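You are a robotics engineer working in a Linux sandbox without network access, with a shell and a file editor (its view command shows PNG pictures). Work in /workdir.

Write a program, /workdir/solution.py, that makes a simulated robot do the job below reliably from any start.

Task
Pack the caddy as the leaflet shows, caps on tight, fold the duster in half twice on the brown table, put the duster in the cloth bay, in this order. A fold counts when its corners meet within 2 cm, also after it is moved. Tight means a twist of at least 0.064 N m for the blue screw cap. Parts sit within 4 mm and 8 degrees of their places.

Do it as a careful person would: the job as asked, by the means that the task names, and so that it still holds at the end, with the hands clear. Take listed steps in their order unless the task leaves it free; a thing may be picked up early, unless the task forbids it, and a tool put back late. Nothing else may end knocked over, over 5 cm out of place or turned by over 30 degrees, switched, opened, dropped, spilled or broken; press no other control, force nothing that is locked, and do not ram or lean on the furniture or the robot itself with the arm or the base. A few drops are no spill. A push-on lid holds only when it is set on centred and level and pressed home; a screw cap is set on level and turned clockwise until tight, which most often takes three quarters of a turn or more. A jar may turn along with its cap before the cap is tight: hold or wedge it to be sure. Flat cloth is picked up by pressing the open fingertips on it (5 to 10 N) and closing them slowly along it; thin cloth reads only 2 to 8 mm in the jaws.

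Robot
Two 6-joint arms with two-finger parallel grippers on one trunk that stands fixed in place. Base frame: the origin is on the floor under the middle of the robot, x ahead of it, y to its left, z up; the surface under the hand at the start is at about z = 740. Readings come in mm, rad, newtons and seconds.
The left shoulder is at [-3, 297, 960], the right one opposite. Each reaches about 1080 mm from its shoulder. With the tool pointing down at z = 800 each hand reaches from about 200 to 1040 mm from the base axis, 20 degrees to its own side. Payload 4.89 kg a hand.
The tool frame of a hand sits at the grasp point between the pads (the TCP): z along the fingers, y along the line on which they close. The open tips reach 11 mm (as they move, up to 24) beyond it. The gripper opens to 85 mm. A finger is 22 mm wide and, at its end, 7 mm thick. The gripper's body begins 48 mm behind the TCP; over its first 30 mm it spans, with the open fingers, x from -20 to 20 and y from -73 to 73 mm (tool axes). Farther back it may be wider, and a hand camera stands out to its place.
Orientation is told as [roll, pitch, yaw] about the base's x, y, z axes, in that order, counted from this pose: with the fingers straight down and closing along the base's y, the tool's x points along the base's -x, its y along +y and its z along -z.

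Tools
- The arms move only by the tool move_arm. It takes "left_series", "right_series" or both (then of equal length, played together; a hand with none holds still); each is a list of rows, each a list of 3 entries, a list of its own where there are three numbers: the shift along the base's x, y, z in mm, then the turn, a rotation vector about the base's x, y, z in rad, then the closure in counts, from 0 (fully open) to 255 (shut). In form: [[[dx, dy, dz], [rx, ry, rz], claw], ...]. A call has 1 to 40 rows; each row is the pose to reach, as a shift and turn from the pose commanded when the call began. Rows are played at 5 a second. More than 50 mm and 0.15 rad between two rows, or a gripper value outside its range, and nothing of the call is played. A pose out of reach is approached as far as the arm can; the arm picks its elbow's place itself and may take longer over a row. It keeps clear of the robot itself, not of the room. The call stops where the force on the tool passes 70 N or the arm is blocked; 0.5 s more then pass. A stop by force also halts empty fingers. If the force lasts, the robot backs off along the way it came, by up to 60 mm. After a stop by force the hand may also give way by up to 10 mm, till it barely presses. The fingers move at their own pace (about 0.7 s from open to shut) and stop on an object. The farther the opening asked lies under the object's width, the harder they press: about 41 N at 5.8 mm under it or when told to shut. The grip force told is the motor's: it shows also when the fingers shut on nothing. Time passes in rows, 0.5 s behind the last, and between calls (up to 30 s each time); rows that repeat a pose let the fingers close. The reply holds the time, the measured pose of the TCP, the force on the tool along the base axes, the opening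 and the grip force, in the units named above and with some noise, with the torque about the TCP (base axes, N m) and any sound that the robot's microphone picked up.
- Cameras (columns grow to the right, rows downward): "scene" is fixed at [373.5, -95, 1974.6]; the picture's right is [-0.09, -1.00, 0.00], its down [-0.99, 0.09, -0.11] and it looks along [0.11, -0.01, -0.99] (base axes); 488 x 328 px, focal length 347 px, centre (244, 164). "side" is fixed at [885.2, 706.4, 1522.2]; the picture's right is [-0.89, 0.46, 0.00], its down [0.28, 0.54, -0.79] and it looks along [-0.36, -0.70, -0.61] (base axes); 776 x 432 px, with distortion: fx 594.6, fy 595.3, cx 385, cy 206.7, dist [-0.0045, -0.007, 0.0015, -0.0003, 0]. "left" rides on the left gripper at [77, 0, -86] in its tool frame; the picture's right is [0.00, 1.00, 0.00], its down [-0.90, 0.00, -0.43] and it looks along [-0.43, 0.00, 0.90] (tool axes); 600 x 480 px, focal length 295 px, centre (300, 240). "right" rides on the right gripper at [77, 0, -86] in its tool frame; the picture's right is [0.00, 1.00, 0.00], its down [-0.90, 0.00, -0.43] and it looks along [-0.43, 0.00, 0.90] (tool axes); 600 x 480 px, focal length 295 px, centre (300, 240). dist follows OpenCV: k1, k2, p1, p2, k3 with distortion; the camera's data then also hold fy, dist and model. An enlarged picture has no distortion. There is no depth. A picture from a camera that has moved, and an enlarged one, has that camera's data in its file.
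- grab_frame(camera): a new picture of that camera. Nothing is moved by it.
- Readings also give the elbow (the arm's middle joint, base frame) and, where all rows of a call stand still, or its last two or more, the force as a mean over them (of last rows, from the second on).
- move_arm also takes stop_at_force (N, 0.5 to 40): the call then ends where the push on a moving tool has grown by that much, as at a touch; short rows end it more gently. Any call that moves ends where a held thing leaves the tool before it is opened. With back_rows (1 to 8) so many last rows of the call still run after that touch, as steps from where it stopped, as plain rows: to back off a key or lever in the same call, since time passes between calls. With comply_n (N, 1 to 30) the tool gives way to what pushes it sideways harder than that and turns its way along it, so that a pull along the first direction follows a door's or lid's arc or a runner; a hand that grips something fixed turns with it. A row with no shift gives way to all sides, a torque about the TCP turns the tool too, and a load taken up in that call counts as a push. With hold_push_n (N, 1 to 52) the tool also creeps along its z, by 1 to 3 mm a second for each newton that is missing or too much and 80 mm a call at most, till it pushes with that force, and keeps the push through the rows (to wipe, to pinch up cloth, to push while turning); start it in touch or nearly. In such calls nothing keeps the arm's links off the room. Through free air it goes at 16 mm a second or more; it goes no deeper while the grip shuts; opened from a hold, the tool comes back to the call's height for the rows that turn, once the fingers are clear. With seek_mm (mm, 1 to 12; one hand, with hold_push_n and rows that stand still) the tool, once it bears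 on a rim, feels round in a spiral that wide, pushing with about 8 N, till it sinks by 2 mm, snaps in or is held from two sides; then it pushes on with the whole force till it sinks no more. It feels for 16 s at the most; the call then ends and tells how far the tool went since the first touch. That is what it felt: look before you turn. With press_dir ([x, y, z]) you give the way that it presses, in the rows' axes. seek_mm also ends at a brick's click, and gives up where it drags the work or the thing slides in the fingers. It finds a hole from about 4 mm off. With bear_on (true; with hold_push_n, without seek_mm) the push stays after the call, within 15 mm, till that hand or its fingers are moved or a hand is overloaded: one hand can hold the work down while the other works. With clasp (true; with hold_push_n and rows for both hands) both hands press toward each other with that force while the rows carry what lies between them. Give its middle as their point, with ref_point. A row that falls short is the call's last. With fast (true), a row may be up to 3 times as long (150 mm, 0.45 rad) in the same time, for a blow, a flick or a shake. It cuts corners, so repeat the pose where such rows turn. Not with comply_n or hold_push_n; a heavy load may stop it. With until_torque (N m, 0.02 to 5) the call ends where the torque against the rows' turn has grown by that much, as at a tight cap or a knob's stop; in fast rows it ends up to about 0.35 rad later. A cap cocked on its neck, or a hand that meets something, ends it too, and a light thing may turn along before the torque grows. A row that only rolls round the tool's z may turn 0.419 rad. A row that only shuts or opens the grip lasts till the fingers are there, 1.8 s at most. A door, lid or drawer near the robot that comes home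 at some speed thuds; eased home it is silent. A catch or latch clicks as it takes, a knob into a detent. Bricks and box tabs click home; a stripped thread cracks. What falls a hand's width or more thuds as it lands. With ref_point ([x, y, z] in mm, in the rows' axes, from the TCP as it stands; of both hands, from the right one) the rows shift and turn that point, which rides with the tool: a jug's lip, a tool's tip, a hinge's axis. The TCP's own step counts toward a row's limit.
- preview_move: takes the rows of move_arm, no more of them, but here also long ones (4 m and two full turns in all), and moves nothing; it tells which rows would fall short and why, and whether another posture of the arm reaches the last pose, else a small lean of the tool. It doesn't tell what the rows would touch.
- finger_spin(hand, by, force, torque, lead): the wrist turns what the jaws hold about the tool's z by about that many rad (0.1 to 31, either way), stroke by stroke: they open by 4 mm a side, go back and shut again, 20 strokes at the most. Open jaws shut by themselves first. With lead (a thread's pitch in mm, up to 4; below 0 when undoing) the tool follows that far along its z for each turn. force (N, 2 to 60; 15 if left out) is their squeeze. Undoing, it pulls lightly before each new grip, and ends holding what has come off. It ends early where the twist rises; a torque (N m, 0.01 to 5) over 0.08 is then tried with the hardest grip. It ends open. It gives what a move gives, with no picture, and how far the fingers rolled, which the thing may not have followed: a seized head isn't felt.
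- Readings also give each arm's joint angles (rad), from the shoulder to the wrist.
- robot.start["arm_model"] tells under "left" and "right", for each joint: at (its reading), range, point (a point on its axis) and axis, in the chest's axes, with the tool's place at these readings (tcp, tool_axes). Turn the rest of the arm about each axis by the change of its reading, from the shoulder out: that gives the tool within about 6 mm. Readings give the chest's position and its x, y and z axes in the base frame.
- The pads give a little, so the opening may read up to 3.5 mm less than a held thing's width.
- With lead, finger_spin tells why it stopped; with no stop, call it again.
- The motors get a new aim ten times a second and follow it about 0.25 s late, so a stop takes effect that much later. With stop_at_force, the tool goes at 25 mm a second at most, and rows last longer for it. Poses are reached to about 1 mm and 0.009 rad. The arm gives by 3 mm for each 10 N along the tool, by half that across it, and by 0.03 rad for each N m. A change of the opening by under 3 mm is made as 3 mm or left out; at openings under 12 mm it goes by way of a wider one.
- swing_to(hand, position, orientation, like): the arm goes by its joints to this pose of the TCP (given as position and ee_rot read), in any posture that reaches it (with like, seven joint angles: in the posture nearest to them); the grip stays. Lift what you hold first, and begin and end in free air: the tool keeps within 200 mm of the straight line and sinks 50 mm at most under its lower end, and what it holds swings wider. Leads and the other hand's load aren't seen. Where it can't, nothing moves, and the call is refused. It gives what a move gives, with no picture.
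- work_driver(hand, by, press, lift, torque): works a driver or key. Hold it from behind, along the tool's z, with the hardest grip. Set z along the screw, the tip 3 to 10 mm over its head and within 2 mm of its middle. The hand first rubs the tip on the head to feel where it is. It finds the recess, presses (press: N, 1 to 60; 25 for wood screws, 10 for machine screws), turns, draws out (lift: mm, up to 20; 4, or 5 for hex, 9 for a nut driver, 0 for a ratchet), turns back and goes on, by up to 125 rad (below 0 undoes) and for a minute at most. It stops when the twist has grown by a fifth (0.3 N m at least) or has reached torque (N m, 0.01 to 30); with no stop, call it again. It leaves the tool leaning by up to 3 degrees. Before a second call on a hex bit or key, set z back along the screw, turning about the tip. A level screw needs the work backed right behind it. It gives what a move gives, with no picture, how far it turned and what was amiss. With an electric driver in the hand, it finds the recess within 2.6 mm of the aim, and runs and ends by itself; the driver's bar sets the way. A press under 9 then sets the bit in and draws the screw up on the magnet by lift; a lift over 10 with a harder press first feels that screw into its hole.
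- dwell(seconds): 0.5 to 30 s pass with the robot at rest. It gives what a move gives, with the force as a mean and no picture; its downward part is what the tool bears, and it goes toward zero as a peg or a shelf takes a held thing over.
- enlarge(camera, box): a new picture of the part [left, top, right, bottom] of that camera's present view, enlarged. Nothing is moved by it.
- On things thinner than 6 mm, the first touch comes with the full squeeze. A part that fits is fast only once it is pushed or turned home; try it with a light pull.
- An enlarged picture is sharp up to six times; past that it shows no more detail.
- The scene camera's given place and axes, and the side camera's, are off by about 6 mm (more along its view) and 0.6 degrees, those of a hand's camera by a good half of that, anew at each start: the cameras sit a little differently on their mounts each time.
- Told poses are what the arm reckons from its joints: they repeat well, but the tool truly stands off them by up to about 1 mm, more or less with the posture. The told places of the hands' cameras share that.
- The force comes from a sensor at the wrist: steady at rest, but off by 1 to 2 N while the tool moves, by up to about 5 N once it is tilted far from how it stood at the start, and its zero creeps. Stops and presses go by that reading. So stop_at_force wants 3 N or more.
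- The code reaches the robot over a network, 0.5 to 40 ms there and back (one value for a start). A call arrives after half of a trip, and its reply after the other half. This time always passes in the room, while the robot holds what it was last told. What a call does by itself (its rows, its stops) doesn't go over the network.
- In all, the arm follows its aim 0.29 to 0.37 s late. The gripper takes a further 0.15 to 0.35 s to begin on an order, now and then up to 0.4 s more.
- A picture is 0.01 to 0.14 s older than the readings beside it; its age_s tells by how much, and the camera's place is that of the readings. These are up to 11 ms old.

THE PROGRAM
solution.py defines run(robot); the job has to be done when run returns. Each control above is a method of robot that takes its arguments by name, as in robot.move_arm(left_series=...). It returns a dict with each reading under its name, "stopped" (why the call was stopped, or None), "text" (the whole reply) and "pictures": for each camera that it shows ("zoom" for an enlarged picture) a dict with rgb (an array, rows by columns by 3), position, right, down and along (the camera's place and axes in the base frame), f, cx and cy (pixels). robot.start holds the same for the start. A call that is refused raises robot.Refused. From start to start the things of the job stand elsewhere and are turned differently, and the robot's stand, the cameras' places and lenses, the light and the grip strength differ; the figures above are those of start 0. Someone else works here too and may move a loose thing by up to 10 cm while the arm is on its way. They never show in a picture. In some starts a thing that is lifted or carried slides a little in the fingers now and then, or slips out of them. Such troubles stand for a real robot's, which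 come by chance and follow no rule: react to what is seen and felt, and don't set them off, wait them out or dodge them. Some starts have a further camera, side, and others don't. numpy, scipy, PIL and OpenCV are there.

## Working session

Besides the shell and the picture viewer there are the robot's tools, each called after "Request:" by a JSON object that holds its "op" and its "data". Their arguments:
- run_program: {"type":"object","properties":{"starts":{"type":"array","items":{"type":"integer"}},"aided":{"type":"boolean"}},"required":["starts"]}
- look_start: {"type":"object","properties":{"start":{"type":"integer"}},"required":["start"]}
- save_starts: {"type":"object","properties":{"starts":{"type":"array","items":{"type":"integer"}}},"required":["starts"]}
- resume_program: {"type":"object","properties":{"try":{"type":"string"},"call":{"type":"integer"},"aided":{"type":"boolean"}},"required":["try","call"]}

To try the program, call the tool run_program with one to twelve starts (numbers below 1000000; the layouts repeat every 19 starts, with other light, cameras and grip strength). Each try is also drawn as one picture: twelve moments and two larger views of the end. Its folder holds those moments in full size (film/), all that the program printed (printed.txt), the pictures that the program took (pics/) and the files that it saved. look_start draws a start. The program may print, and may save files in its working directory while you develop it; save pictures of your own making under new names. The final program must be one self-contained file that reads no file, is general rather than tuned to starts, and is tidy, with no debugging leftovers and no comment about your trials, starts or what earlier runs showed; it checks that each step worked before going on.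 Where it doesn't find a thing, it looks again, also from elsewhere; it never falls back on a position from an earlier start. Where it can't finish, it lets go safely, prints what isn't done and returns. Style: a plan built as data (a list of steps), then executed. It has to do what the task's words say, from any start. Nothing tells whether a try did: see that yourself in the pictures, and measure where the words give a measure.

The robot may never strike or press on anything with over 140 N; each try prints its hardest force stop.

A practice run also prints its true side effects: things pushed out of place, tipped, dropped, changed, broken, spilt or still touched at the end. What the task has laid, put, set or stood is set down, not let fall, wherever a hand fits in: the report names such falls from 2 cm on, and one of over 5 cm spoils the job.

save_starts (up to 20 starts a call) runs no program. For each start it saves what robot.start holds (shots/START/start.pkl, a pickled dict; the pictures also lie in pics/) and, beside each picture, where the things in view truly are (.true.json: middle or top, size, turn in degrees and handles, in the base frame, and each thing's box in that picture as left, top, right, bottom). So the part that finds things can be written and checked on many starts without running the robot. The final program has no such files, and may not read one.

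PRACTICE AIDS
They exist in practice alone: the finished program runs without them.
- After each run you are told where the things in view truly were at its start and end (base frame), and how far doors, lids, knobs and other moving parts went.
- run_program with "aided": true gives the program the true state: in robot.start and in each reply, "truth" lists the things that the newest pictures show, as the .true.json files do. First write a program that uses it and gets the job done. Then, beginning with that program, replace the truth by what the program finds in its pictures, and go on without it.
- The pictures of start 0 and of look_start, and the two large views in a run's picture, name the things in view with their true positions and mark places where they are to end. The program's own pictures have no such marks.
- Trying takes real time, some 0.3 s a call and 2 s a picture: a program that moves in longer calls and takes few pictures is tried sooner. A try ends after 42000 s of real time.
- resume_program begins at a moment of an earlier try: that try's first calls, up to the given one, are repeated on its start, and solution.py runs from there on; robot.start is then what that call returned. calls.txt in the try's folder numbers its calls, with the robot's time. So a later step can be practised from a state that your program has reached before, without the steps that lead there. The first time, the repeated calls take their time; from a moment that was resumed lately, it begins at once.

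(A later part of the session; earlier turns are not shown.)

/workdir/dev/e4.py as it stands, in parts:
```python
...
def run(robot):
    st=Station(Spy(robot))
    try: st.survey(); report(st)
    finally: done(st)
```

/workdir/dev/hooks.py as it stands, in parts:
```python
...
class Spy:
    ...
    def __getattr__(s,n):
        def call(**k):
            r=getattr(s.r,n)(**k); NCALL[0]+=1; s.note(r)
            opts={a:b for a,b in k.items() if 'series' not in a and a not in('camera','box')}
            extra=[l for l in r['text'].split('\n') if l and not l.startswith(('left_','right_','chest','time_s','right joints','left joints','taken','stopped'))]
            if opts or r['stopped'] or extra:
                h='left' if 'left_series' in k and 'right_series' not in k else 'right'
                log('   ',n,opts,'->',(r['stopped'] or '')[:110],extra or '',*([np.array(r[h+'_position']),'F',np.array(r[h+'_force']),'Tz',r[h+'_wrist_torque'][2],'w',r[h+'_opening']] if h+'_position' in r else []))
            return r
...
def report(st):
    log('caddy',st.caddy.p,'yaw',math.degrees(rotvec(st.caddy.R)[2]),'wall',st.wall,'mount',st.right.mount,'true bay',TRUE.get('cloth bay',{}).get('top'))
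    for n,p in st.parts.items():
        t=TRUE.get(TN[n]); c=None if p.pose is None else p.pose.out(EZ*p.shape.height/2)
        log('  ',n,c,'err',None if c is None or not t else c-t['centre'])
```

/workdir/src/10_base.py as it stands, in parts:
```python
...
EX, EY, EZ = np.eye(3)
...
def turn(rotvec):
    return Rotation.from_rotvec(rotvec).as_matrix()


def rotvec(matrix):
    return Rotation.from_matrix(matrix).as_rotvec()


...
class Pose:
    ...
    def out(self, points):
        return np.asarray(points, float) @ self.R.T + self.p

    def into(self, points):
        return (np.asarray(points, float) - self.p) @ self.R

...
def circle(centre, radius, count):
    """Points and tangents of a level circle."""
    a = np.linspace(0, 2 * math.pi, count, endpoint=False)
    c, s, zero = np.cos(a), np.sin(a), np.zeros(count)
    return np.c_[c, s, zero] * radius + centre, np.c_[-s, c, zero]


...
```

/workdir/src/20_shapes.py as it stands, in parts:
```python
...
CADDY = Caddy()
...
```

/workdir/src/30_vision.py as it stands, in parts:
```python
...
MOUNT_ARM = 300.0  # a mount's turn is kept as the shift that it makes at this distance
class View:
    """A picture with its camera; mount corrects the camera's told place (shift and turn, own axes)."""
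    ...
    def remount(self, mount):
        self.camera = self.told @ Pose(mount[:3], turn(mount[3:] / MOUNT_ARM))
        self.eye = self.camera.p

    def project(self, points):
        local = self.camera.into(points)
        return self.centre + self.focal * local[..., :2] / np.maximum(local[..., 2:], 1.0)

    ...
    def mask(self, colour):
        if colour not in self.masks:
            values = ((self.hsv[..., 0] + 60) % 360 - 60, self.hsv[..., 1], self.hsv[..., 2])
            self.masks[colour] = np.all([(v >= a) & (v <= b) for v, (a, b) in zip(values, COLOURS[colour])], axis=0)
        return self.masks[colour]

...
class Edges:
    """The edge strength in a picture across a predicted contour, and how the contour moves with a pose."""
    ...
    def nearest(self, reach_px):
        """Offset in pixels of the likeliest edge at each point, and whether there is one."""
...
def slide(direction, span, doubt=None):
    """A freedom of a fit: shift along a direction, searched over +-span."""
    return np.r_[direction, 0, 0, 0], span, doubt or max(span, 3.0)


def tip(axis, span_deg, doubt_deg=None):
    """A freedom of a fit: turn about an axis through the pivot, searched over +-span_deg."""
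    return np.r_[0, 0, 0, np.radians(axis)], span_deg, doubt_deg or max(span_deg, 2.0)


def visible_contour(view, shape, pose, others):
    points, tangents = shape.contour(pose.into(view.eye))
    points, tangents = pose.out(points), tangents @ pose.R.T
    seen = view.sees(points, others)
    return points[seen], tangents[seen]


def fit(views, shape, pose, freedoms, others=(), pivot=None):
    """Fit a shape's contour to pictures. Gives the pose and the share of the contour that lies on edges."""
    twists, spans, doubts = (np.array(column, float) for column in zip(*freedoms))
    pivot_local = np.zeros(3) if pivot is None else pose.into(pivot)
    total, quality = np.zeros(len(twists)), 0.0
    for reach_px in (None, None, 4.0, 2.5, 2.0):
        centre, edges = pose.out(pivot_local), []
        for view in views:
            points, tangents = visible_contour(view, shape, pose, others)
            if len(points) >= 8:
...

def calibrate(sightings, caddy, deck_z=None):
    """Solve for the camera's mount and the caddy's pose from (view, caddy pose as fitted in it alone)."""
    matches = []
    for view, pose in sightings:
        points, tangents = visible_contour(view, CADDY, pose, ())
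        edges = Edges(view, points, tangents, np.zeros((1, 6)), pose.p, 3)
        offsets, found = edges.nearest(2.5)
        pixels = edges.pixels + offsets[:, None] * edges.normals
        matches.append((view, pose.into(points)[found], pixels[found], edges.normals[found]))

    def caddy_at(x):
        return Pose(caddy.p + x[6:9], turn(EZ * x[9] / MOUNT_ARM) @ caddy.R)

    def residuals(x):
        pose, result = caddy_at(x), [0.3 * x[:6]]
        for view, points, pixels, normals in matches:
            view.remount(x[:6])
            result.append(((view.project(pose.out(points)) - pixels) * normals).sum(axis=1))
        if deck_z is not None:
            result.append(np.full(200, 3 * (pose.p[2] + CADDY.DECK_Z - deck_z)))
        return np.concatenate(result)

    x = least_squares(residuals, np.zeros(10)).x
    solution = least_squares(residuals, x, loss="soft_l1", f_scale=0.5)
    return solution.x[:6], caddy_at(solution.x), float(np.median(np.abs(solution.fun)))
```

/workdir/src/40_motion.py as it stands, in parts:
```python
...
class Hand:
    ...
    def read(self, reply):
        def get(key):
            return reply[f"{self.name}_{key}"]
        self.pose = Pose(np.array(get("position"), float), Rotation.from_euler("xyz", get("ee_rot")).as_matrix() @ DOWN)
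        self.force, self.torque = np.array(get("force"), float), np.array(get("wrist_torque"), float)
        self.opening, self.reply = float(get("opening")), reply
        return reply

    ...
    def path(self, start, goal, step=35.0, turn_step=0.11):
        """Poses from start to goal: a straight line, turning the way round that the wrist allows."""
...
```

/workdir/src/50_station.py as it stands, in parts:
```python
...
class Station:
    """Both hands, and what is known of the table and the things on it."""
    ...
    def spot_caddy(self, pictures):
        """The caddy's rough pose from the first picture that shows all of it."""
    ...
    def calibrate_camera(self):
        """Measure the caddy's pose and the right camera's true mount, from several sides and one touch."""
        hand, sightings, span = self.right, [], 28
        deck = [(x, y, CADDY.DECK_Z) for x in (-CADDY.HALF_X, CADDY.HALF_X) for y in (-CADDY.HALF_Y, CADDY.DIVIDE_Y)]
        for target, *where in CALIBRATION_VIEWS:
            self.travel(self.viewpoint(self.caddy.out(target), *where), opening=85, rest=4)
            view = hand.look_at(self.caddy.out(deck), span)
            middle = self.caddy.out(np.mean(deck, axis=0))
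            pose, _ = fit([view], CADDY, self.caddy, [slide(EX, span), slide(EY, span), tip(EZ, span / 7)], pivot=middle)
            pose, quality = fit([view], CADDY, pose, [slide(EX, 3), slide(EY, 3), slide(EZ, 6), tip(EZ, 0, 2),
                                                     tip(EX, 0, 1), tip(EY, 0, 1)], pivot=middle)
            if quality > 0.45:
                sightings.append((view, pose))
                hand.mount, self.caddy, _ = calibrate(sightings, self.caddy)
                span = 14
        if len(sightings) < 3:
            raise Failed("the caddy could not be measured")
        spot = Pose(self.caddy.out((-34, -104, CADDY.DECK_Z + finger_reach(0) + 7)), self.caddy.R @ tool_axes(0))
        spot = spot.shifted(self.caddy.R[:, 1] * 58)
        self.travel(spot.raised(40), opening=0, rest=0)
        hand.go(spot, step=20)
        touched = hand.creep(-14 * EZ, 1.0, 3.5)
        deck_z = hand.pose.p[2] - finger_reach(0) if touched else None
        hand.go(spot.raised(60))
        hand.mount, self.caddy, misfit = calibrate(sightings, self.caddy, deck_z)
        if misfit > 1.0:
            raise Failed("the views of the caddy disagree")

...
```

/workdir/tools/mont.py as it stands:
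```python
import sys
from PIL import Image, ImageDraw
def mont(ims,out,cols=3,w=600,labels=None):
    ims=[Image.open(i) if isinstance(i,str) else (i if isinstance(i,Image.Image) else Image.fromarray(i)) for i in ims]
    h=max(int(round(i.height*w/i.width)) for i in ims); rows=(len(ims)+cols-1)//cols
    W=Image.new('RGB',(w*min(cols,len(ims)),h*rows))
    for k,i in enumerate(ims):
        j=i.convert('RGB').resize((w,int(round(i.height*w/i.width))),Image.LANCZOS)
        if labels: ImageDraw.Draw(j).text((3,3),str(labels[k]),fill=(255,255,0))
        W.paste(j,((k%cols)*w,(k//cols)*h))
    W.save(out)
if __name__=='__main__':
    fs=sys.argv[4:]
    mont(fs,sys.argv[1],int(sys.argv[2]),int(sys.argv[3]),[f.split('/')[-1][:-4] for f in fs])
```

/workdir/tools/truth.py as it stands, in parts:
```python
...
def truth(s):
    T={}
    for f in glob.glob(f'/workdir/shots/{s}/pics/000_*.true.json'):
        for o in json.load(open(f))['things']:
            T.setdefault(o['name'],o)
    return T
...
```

View /workdir/start0/pics/000_scene.png

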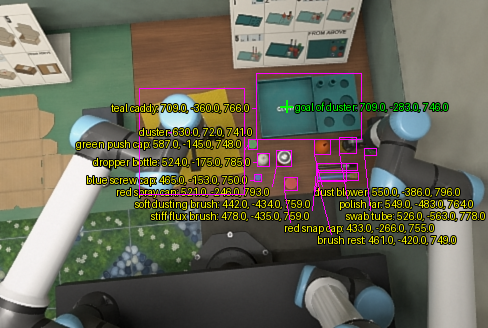

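View /workdir/start0/pics/000_side.png

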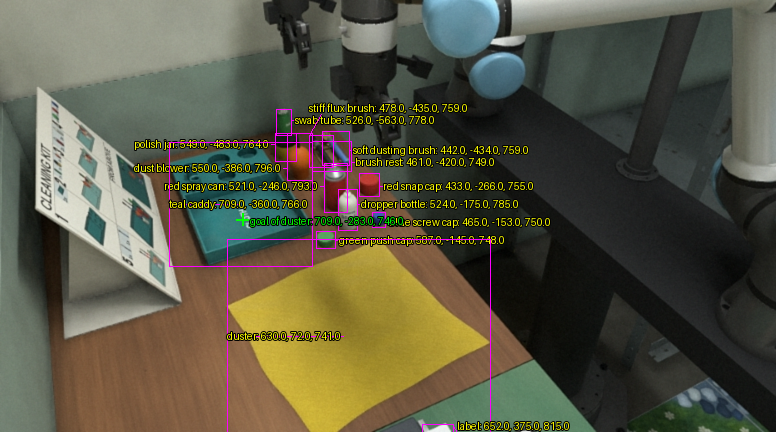

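```bash
cd /workdir; cat runs/007_start0/log.txt | cut -c1-220; cat runs/007_start10/log.txt | cut -c1-220 | head -70; python tools/mont.py view/a.png 3 600 runs/007_start0/fit_*.jpg
```

```text
[0 0s] spot_caddy -> P([ 700.65 -358.4   740.  ] ax [0. 0. 1.])  
[3 7s]     enlarge {} ->  ['1.73 times; it has an f, cx and cy of its own']
[3 7s] calibrate -> ([ 0.   -0.   -0.   -1.1   4.76  0.83], P([ 709.68 -361.51  734.59] ax [0. 0. 1.]), 0.20)  
[5 14s]     enlarge {} ->  ['1.57 times; it has an f, cx and cy of its own']
[5 14s] calibrate -> ([4.77 1.54 2.19 1.63 0.7  0.31], P([ 708.02 -364.44  735.52] ax [0. 0. 1.]), 0.48)  
[7 19s]     enlarge {} ->  ['1.50 times; it has an f, cx and cy of its own']
[7 19s] calibrate -> ([ 4.9   0.95 -1.61 -0.17  4.4  -4.91], P([ 707.98 -362.52  738.49] ax [0. 0. 1.]), 0.59)  
[10 29s]     enlarge {} ->  ['1.63 times; it has an f, cx and cy of its own']
[10 29s] calibrate -> ([-1.56  1.74 -7.47 -0.2  11.76 -6.74], P([ 705.03 -360.03  741.33] ax [0. 0. 1.]), 1.03)  
[12 36s]     enlarge {} ->  ['2.24 times; it has an f, cx and cy of its own']
[12 36s] calibrate -> ([ 1.34 -2.41 -8.19 -4.53  6.44 -2.31], P([ 706.19 -359.82  741.23] ax [0. 0. 1.]), 1.52)  
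[15 46s]     move_arm {'stop_at_force': 3.5} -> stopped in row 12 (right hand): the force on the tool changed by as much as was asked; the commanded pose now   [ 673.  -406.3  787.9] F [0.4 0.2 0.3] Tz 0.02 w 0.00
[16 48s] calibrate -> ([-2.53 -3.97 -9.44 -5.98  9.86  0.58], P([ 706.49 -360.47  739.82] ax [0. 0. 1.]), 1.41)  
[16 48s] END real 74s
[0 0s] spot_caddy -> P([ 615.34 -458.52  740.  ] ax [0. 0. 1.])  
[1 4s]     move_arm {} ->  ['head pan, tilt: [-0.443, 0.988]'] [ 420.3  380.6 1069.9] F [-0.1 -0.2  0. ] Tz 0.01 w 85.10
[2 7s]     move_arm {} ->  ['head pan, tilt: [-0.443, 0.988]'] [ 614.4 -518.7  956.9] F [-0.5  0.2  0.5] Tz 0.01 w 85.10
[3 7s]     enlarge {} ->  ['1.73 times; it has an f, cx and cy of its own']
[3 7s] calibrate -> ([ 0.   -0.    0.   -0.2   3.26  0.79], P([ 610.2  -461.76  737.38] ax [0. 0. 1.]), 0.23)  
[4 14s]     move_arm {} ->  ['head pan, tilt: [-0.443, 0.988]'] [ 609.4 -517.8  912.6] F [-1.1  0.7  2.3] Tz 0.09 w 85.10
[5 14s]     enlarge {} ->  ['1.57 times; it has an f, cx and cy of its own']
[5 14s] calibrate -> ([ 1.44  0.81  1.    1.65  4.   -3.92], P([ 608.32 -463.19  737.47] ax [0. 0. 1.]), 0.46)  
[6 19s]     move_arm {} ->  ['head pan, tilt: [-0.443, 0.988]'] [ 578.3 -541.9  912.6] F [-0.4  0.8  0.2] Tz -0.03 w 85.10
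[7 19s]     enlarge {} ->  ['1.42 times; it has an f, cx and cy of its own']
[7 19s] calibrate -> ([ 1.91 -0.4   0.85  0.53  5.13 -7.39], P([ 608.06 -463.3   737.2 ] ax [0. 0. 1.]), 0.39)  
[8 28s]     move_arm {} ->  ['head pan, tilt: [-0.443, 0.988]'] [ 581.9 -523.6  912.6] F [-1.4  0.3  0.7] Tz 0.00 w 85.10
[9 29s]     move_arm {} ->  ['head pan, tilt: [-0.443, 0.988]'] [ 581.7 -523.5  912.5] F [-1.5  0.8  0.3] Tz -0.03 w 85.10
[10 29s]     enlarge {} ->  ['1.64 times; it has an f, cx and cy of its own']
[10 29s] calibrate -> ([ 0.62 -0.52 -1.8  -0.08  3.88 -3.55], P([ 608.11 -461.59  739.3 ] ax [0. 0. 1.]), 0.41)  
[11 36s]     move_arm {} ->  ['head pan, tilt: [-0.443, 0.988]'] [ 608.9 -482.2  914.7] F [-1.7  0.5  1.5] Tz 0.14 w 85.10
[12 36s]     enlarge {} ->  ['2.23 times; it has an f, cx and cy of its own']
[12 36s] calibrate -> ([ 1.01 -1.17 -1.43 -0.6   3.14 -2.68], P([ 608.39 -461.46  739.09] ax [0. 0. 1.]), 0.30)  
[13 42s]     move_arm {} ->  ['head pan, tilt: [-0.443, 0.988]'] [ 574.4 -506.9  833.9] F [-0.5  0.1  0.4] Tz 0.01 w 0.00
[14 44s]     move_arm {} ->  ['head pan, tilt: [-0.443, 0.988]'] [ 574.4 -507.7  794.4] F [-0.4  0.2  0.9] Tz 0.01 w 0.00
[15 46s]     move_arm {'stop_at_force': 3.5} -> stopped in row 10 (right hand): the force on the tool changed by as much as was asked; the commanded pose now  ['head pan, tilt: [-0.443, 0.988]'] [ 574.1 -507.7  787.7] F 
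[16 47s]     move_arm {} ->  ['head pan, tilt: [-0.443, 0.988]'] [ 574.4 -507.9  854.2] F [-0.2  0.1  0. ] Tz -0.02 w 0.00
[16 47s] calibrate -> ([ 1.09 -0.9  -1.83 -0.47  3.11 -3.02], P([ 608.22 -461.33  739.58] ax [0. 0. 1.]), 0.25)  
[17 51s]     move_arm {} ->  ['head pan, tilt: [-0.443, 0.988]'] [ 456.7 -531.7 1020.7] F [0.7 0.2 0. ] Tz -0.01 w 84.70
[19 54s]     move_arm {} ->  ['head pan, tilt: [-0.443, 0.988]'] [ 455.2 -271.9 1020.3] F [-0.2 -0.1  0. ] Tz 0.00 w 84.70
[21 59s]     move_arm {} ->  ['head pan, tilt: [-0.443, 0.988]'] [ 458.2 -455.8  992.8] F [-0.7  0.4  1.2] Tz 0.03 w 84.70
[22 59s] search spray can -> P([ 433.61 -379.59  739.58] ax [0. 0. 1.]) true [434.0, -378.0, 793.0] t0 
[22 59s] search dust blower -> P([ 431.32 -478.84  739.58] ax [0. 0. 1.]) true [431.0, -478.0, 796.0] t0 
[22 59s] search swab tube -> P([ 491.7  -690.14  739.58] ax [0. 0. 1.]) true [491.0, -689.0, 778.0] t0 
[22 59s] search polish jar -> None true [352.0, -247.0, 764.0] t0 
[22 59s] search dropper bottle -> None true [426.0, -310.0, 785.0] t0 
[22 59s] search red cap -> P([ 348.93 -321.3   739.58] ax [0. 0. 1.]) true [349.0, -320.0, 755.0] t0 
[22 59s] search green cap -> P([ 335.11 -395.94  739.58] ax [0. 0. 1.]) true [335.0, -394.0, 748.0] t0 
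[22 59s] search blue brush -> P([ 368.16 -540.06  758.58] ax [-0.22 -0.97  0.  ]) true [352.0, -608.0, 759.0] t90 (2.0s)
[22 59s] search black brush -> P([ 291.5  -547.81  747.58] ax [-0.02 -1.    0.  ]) true [387.0, -616.0, 759.0] t90 (3.5s)
[22 59s] search blue cap -> P([ 493.37 -236.43  739.58] ax [0. 0. 1.]) true [494.0, -236.0, 750.0] t0 
[23 72s]     move_arm {} ->  ['head pan, tilt: [-0.443, 0.988]'] [ 456.  -532.3 1020.4] F [-0.1  0.3  0. ] Tz 0.00 w 84.70
[25 76s]     move_arm {} ->  ['head pan, tilt: [-0.443, 0.988]'] [ 455.2 -272.  1020.3] F [ 0.  -0.3  0.2] Tz 0.01 w 84.70
[26 76s] search polish jar -> None true [352.0, -247.0, 764.0] t0 
[26 76s] search polish jar -> None true [352.0, -247.0, 764.0] t0 (4.1s)
[27 86s]     move_arm {} ->  ['head pan, tilt: [-0.443, 0.988]'] [ 458.6 -455.7  992.7] F [-0.4  0.2  1.3] Tz 0.02 w 84.70
[28 86s] search polish jar -> None true [352.0, -247.0, 764.0] t0 
[28 86s] search polish jar -> None true [352.0, -247.0, 764.0] t0 (5.9s)
[29 98s]     move_arm {} ->  ['head pan, tilt: [-0.443, 0.988]'] [ 589.  -521.9 1039.5] F [-0.2 -0.2  0.4] Tz -0.01 w 84.70
[30 98s] search polish jar -> None true [352.0, -247.0, 764.0] t0 
[30 98s] search polish jar -> None true [352.0, -247.0, 764.0] t0 (5.7s)
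[31 108s]     move_arm {} ->  ['head pan, tilt: [-0.443, 0.988]'] [ 469.3 -131.7 1057. ] F [-0.7  0.1  0. ] Tz -0.01 w 84.70
[32 108s] search polish jar -> P([ 353.52 -249.34  739.58] ax [0. 0. 1.]) true [352.0, -247.0, 764.0] t0 
[32 108s] find_again polish jar -> None true [352.0, -247.0, 764.0] t0 (18.0s)
[33 113s]     move_arm {} ->  ['head pan, tilt: [-0.443, 0.988]'] [ 456.1 -532.1 1021.1] F [-0.3  0.4  0.9] Tz 0.01 w 84.70
[35 116s]     move_arm {} ->  ['head pan, tilt: [-0.443, 0.988]'] [ 455.5 -272.1 1020.2] F [-0.8 -0.4  0.4] Tz -0.01 w 84.70
[36 116s] search dropper bottle -> None true [426.0, -310.0, 785.0] t0 
[36 116s] search dropper bottle -> P([ 280.15 -707.97  758.58] ax [-0.01  1.    0.  ]) true [426.0, -310.0, 785.0] t0 
[36 116s] find_again dropper bottle -> None true [426.0, -310.0, 785.0] t0 (1.2s)
[36 116s] caddy [ 608.22 -461.33  739.58] yaw 0.27 wall -259.00 mount [ 1.09 -0.9  -1.83 -0.47  3.11 -3.02] true bay [609.0, -383.0, 746.0]
[36 116s]    spray can [ 433.61 -379.59  792.58] err [-0.39 -1.59 -0.42]
[36 116s]    dust blower [ 431.32 -478.84  795.58] err [ 0.32 -0.84 -0.42]
[36 116s]    swab tube [ 491.7  -690.14  778.08] err [ 0.7  -1.14  0.08]
[36 116s]    polish jar [ 353.52 -249.34  763.58] err [ 1.52 -2.34 -0.42]
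[36 116s]    dropper bottle [ 279.61 -663.23  758.58] err [-146.39 -353.23  -26.42]
[36 116s]    red cap [ 348.93 -321.3   755.08] err [-0.07 -1.3   0.08]
[36 116s]    green cap [ 335.11 -395.94  747.58] err [ 0.11 -1.94 -0.42]
[36 116s]    blue brush [ 352.48 -608.28  758.58] err [ 0.48 -0.28 -0.42]
[36 116s]    black brush [ 290.12 -617.8   747.58] err [-96.88  -1.8  -11.42]
[36 116s]    blue cap [ 493.37 -236.43  750.08] err [-0.63 -0.43  0.08]
[36 116s] END real 189s
```

View /workdir/view/a.png

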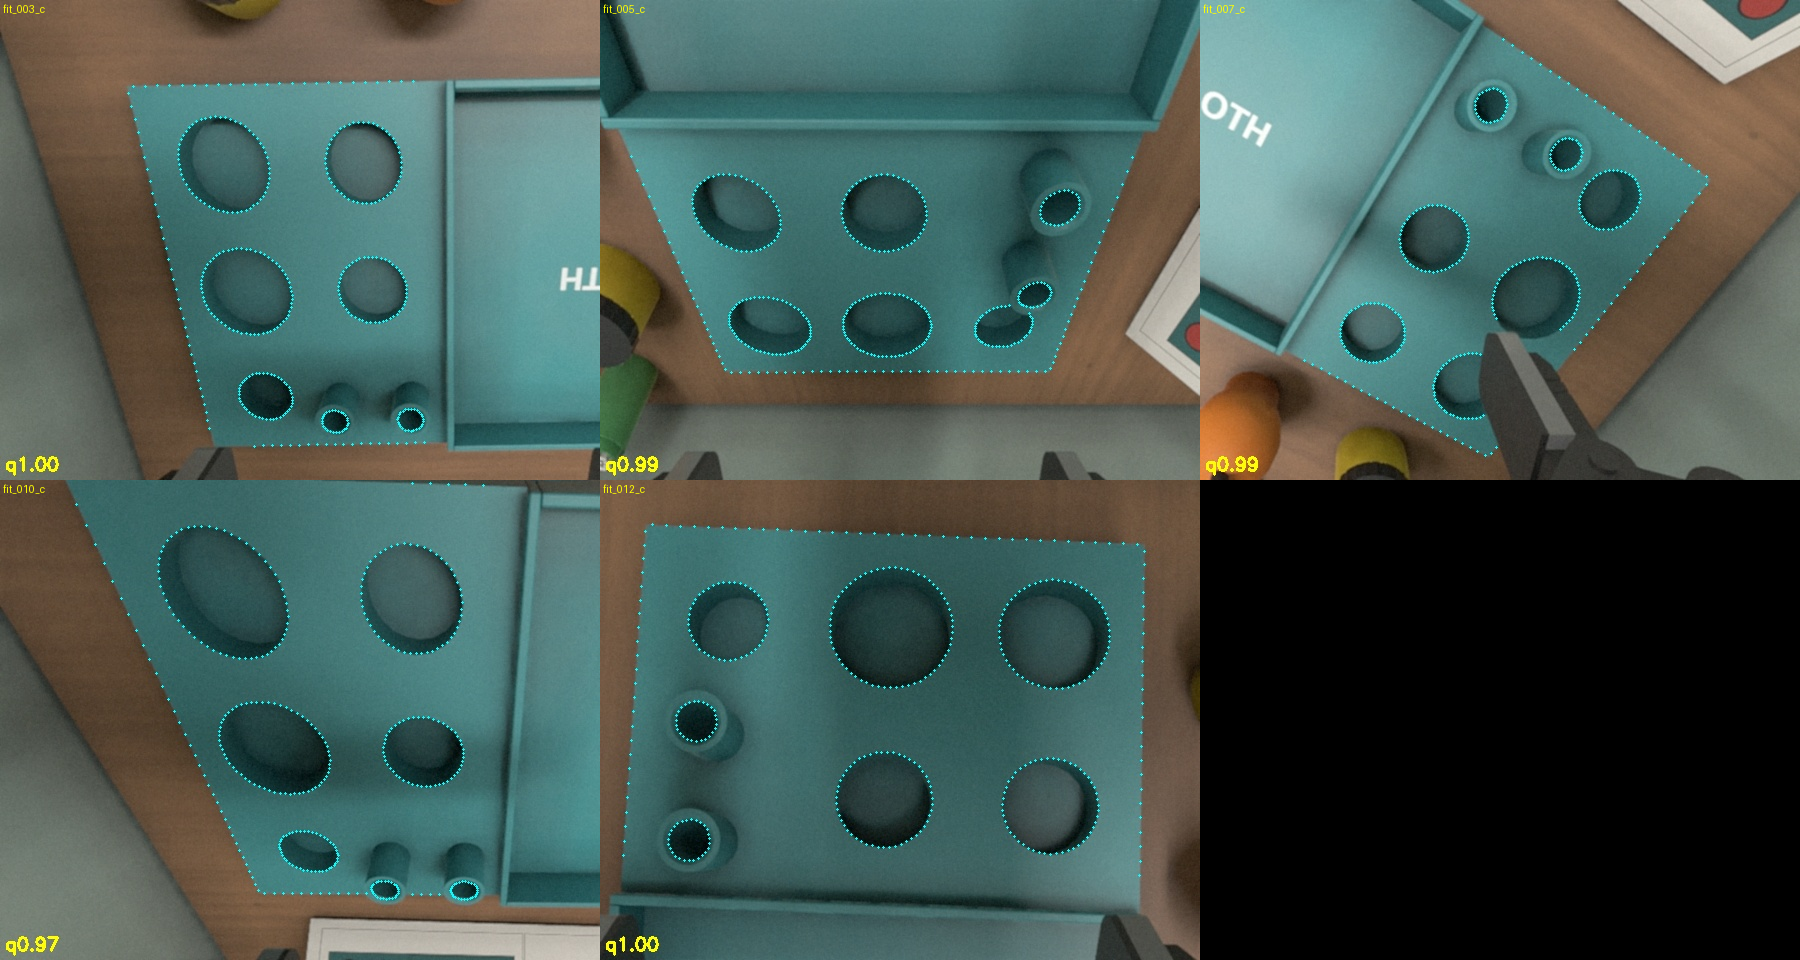

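```bash
cd /workdir; python - <<'E'
import re
s=open('src/30_vision.py').read()
i=s.index('def calibrate(')
s=s[:i]+'''def edge_matches(view, shape, pose):
    """Points of a fitted shape (own frame), the pixels of their edges, and the edges' normals."""
    points, tangents = visible_contour(view, shape, pose, ())
    edges = Edges(view, points, tangents, np.zeros((1, 6)), pose.p, 3)
    offsets, found = edges.nearest(2.5)
    pixels = edges.pixels + offsets[:, None] * edges.normals
    return pose.into(points)[found], pixels[found], edges.normals[found]


def calibrate(matches, caddy, deck_z=None):
    """Solve for the camera's mount and the caddy's pose from the caddy's edges as matched in several views."""
    def caddy_at(x):
        return Pose(caddy.p + x[6:9], turn(EZ * x[9] / MOUNT_ARM) @ caddy.R)

    def residuals(x):
        pose, result = caddy_at(x), [0.3 * x[:6]]
        for view, points, pixels, normals in matches:
            view.remount(x[:6])
            result.append(((view.project(pose.out(points)) - pixels) * normals).sum(axis=1))
        if deck_z is not None:
            result.append(np.full(200, 3 * (pose.p[2] + CADDY.DECK_Z - deck_z)))
        return np.concatenate(result)

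    x = least_squares(residuals, np.zeros(10)).x
    solution = least_squares(residuals, x, loss="soft_l1", f_scale=0.5)
    return solution.x[:6], caddy_at(solution.x), float(np.median(np.abs(solution.fun)))
'''
open('src/30_vision.py','w').write(s)
s=open('src/50_station.py').read()
s=s.replace("sightings.append((view, pose))","sightings.append((view, *edge_matches(view, CADDY, pose)))")
open('src/50_station.py','w').write(s)
s=open('dev/hooks.py').read()
s=s.replace("'taken','stopped'))]","'taken','stopped','head pan')) and 'times; it has' not in l]")
open('dev/hooks.py','w').write(s)
E
cat > dev/lib.py <<'E'
import sys,pickle,time,glob; sys.path.insert(0,'/workdir/tools'); from truth import truth; from mont import mont
exec(''.join(open(f).read() for f in sorted(glob.glob('/workdir/src/[1-8]*.py'))))
np.set_printoptions(precision=2,suppress=True,linewidth=170)
TN={'dropper bottle':'dropper bottle','spray can':'red spray can','dust blower':'dust blower','polish jar':'polish jar','swab tube':'swab tube','blue cap':'blue screw cap','red cap':'red snap cap','green cap':'green push cap','blue brush':'soft dusting brush','black brush':'stiff flux brush'}
class Obj: pass
def station(s):
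    r=Obj(); r.start=pickle.load(open(f'/workdir/shots/{s%19}/start.pkl','rb')); return Station(r)
def mkview(d,mount=None):
    p=dict(d); p['rgb']=cv2.imdecode(d['rgb'],1)
    v=View(p,np.zeros(6) if mount is None else mount,d['hand'] and Pose(*d['hand']),d['w'])
    if mount is None: v.camera=Pose(*d['cam']); v.eye=v.camera.p
    v.call=d['call']; return v
def views(run,mount=None):
    return {k:mkview(d,mount) for k,d in pickle.load(open(f'/workdir/runs/{run}/views.pkl','rb')).items()}
def load(run,tag='state'):
    st=station(int(run.split('start')[1])); d=pickle.load(open(f'/workdir/runs/{run}/{tag}.pkl','rb'))
    st.caddy=Pose(*d['caddy']); st.wall=d['wall']; st.right.mount=d['mount']
    for n,(po,pk) in d['parts'].items():
        if n in st.parts: st.parts[n].pose=po and Pose(*po); st.parts[n].packed=pk
    return st
def draw(v,items,scale=1.0):
    im=cv2.resize(v.rgb,None,fx=scale,fy=scale,interpolation=cv2.INTER_CUBIC); im=(255*(im/255.)**.75).astype(np.uint8)
    for sh,po in items:
        for u in v.project(visible_contour(v,sh,po,())[0])*scale: cv2.circle(im,(int(u[0]),int(u[1])),1,(0,255,255),-1)
    return im
E
cat > dev/t2.py <<'E'
exec(open('/workdir/dev/lib.py').read())
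for s in (0,7,10,12):
    V=views(f'007_start{s}',np.zeros(6)); st=station(s); T=truth(s); true=np.array(T['cloth bay']['top'])-[0,77,6]
    caddy=st.spot_caddy([st.robot.start['pictures']['scene']]); mount=np.zeros(6); S=[]; span=28
    deck = [(x, y, CADDY.DECK_Z) for x in (-CADDY.HALF_X, CADDY.HALF_X) for y in (-CADDY.HALF_Y, CADDY.DIVIDE_Y)]
    for k,view in V.items():
        if view.focal[0]<400: continue
        view.remount(mount); middle=caddy.out(np.mean(deck,axis=0))
        pose, _ = fit([view], CADDY, caddy, [slide(EX, span), slide(EY, span), tip(EZ, span / 7)], pivot=middle)
        pose, q = fit([view], CADDY, pose, [slide(EX, 3), slide(EY, 3), slide(EZ, 6), tip(EZ, 0, 2),tip(EX, 0, 1), tip(EY, 0, 1)], pivot=middle)
        S.append((view,*edge_matches(view,CADDY,pose))); mount,caddy,m=calibrate(S,caddy); span=14
        print(s,k,'%.2f'%q,mount,caddy.p-true,'%.2f %.2f'%(np.degrees(rotvec(caddy.R)[2]),m))
    mount,caddy,m=calibrate(S,caddy,764.0); print('  touch',mount,caddy.p-true,m)
E
python dev/t2.py
```

```text
0 3 1.00 [-0.    0.    0.   -1.1   4.76  0.83] [ 0.68 -1.51 -5.41] 0.49 0.20
0 5 0.99 [ 2.24 -0.99 -0.29  1.03  2.59 -1.13] [-2.97 -1.42 -4.57] 0.82 0.31
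0 7 0.99 [ 4.3   1.21 -4.33 -0.03  1.68 -1.17] [-1.42 -0.33  0.36] 0.67 0.31
0 10 0.97 [ 4.17  0.86 -4.05 -0.28  1.72 -0.83] [-1.39 -0.45 -0.12] 0.61 0.35
0 12 1.00 [ 4.28 -0.11 -3.7  -1.15  1.63 -0.96] [-1.31 -0.31 -0.27] 0.59 0.36
  touch [ 4.3   0.12 -3.83 -0.98  1.64 -1.07] [-1.38 -0.26 -0.02] 0.33357412764598715
7 0 1.00 [ 0.   -0.    0.    0.2  -2.3   0.35] [ -0.63 -14.34   0.14] -0.37 0.07
7 3 1.00 [-9.69 -5.18 -0.24 -0.42 -2.19 10.04] [-2.71 -8.02  0.56] -1.79 0.17
7 5 0.99 [ 2.08  0.76  2.87  1.12 -6.29  6.48] [ 1.93 -0.68  1.37] -1.42 0.23
7 7 1.00 [ 3.12 -3.12  3.21 -1.19 -5.77  0.19] [-0.55 -0.09 -0.65] -0.13 0.40
7 10 0.94 [ 2.64 -3.23  3.63 -1.1  -5.63  0.98] [-0.4  -0.03 -1.02] -0.35 0.52
7 12 1.00 [ 2.7  -3.26  3.56 -1.21 -5.46  0.26] [-0.63 -0.03 -0.99] -0.12 0.57
  touch [ 2.85 -2.87  2.92 -1.11 -5.5  -0.01] [-0.79  0.24 -0.05] 0.5474427959971886
10 3 1.00 [ 0.   -0.    0.   -0.2   3.26  0.79] [ 1.2  -1.76 -2.62] -0.36 0.23
10 5 1.00 [ 0.83 -0.31 -0.04  1.27  3.09 -3.05] [-1.37 -1.82 -2.42] 0.39 0.23
10 7 1.00 [ 1.68 -0.15 -1.1   0.54  2.44 -2.87] [-0.78 -1.56 -1.16] 0.25 0.22
10 10 0.97 [ 1.01 -0.71 -1.43 -0.1   3.1  -2.63] [-0.76 -1.42 -0.99] 0.25 0.24
10 12 1.00 [ 1.19 -0.91 -1.39 -0.35  2.92 -2.77] [-0.72 -1.4  -0.9 ] 0.24 0.26
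  touch [ 1.09 -0.22 -1.93  0.12  3.17 -3.18] [-0.96 -1.23 -0.08] 0.29382646691381675
12 3 1.00 [-0.   -0.   -0.    1.16  0.38  0.18] [0.52 3.97 2.67] 0.19 0.21
12 5 1.00 [-1.93  1.5   0.56  2.24 -1.   -0.57] [0.89 0.62 3.05] 0.29 0.20
12 7 1.00 [-2.11 -1.13  3.34  1.74 -1.55 -0.74] [ 0.25 -0.11 -0.38] 0.26 0.19
12 10 0.95 [-2.15 -1.28  3.48  1.64 -1.54 -0.6 ] [ 0.25 -0.14 -0.56] 0.24 0.22
12 12 1.00 [-2.17 -1.56  3.51  1.35 -1.53 -0.61] [ 0.28 -0.13 -0.59] 0.22 0.24
  touch [-2.15 -1.14  3.16  1.62 -1.48 -0.8 ] [ 0.18 -0.01 -0.06] 0.22659091106352106
```

```bash
cd /workdir; cat > dev/t3.py <<'E'
exec(open('/workdir/dev/lib.py').read())
V=views('007_start10'); print([(k,round(v.focal[0])) for k,v in V.items()])
L=[v for v in V.values() if v.focal[0]<400 and v.hand is not None][:3]
ims=[v.rgb for v in L]
for v in L:
    im=np.zeros_like(v.rgb)
    for c,col in dict(brown=(110,70,40),grey=(230,230,230),dark=(60,60,90),red=(255,0,0),orange=(255,140,0),yellow=(255,255,0),green=(0,200,0),teal=(0,160,160),blue=(0,0,255)).items(): im[v.mask(c)]=col
    ims.append(im)
mont(ims,'/workdir/view/a.png',3,600)
E
python dev/t3.py
```

```text
[(0, 248), (3, 511), (5, 464), (7, 419), (10, 485), (12, 659), (18, 295), (20, 295), (22, 295), (24, 295), (26, 295), (28, 295), (30, 295), (32, 295), (34, 295), (36, 295)]
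```

View /workdir/view/a.png

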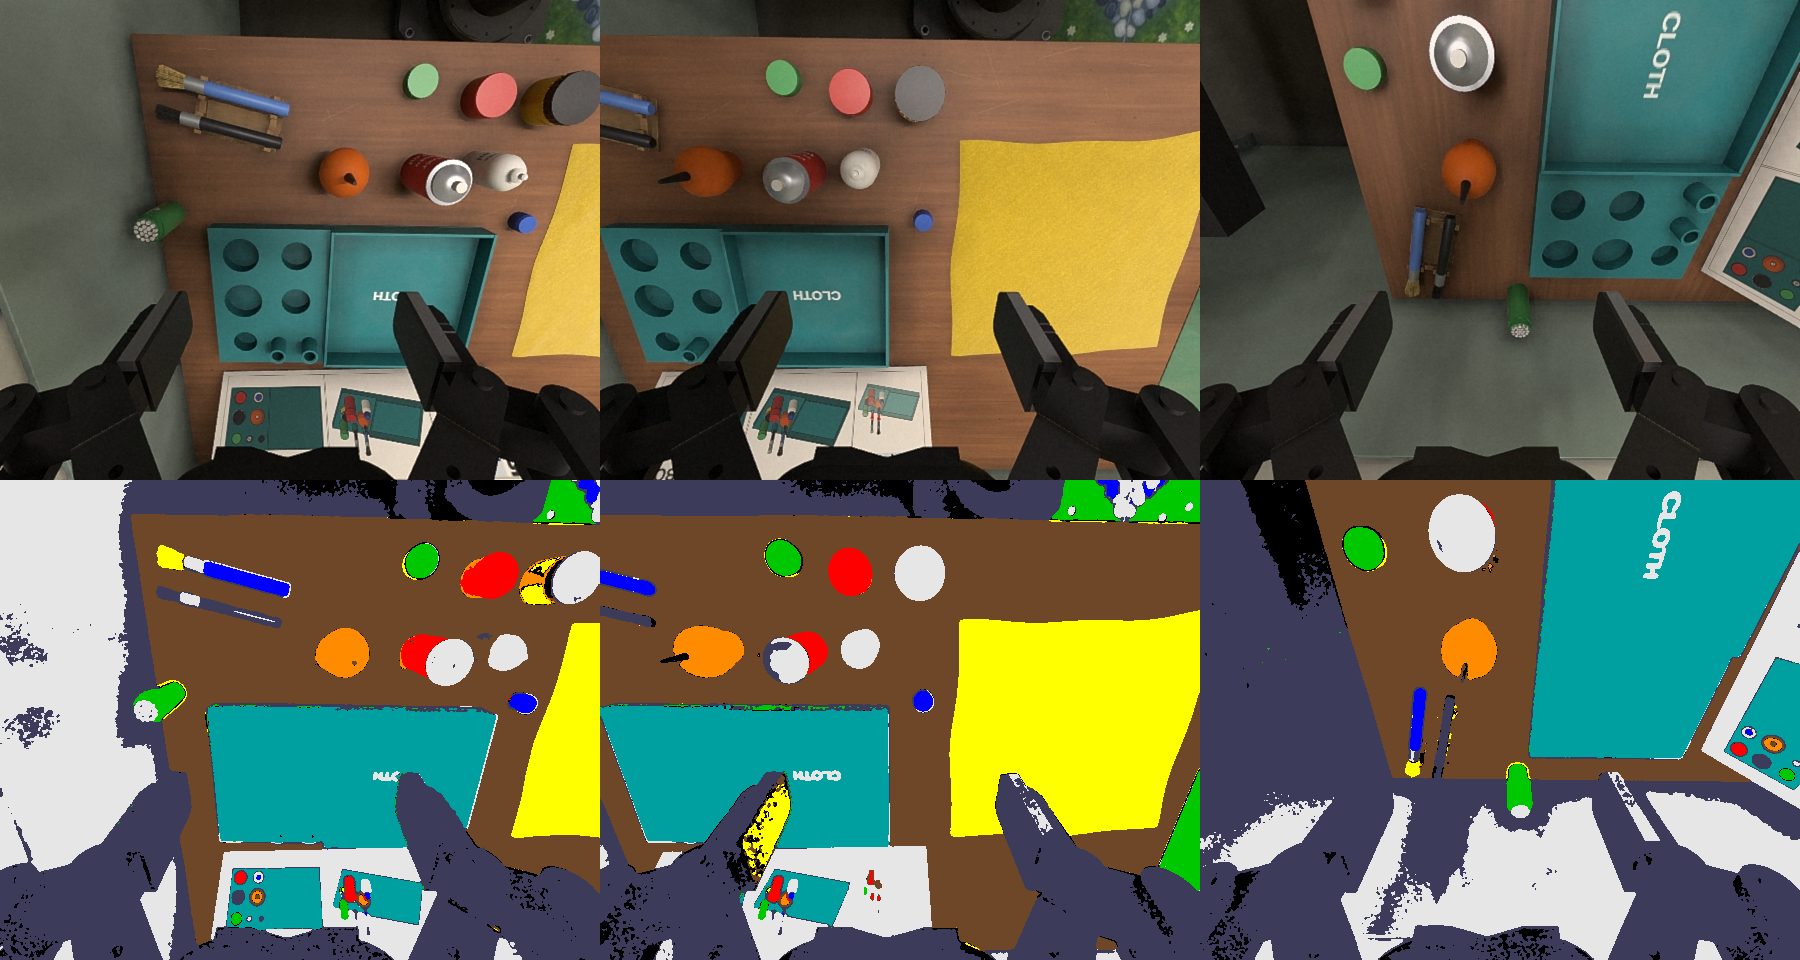

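```bash
cd /workdir; cat > dev/t4.py <<'E'
exec(open('/workdir/dev/lib.py').read())
ims=[]
for s in range(19):
    st=station(s); T=truth(s); v=View(st.robot.start['pictures']['right'])
    row=[]
    for n in ('dropper bottle','polish jar','black brush'):
        if TN[n] not in T: continue
        c=np.array(T[TN[n]]['centre']); u=v.project(c); r=int(80*v.focal[0]/v.camera.into(c)[2])
        im=cv2.getRectSubPix(v.rgb,(2*r,2*r),(float(u[0]),float(u[1]))); ims.append(cv2.resize(im,(150,150),interpolation=cv2.INTER_CUBIC))
mont(ims,'/workdir/view/a.png',12,150)
E
python dev/t4.py
```

```text
(no output)
```

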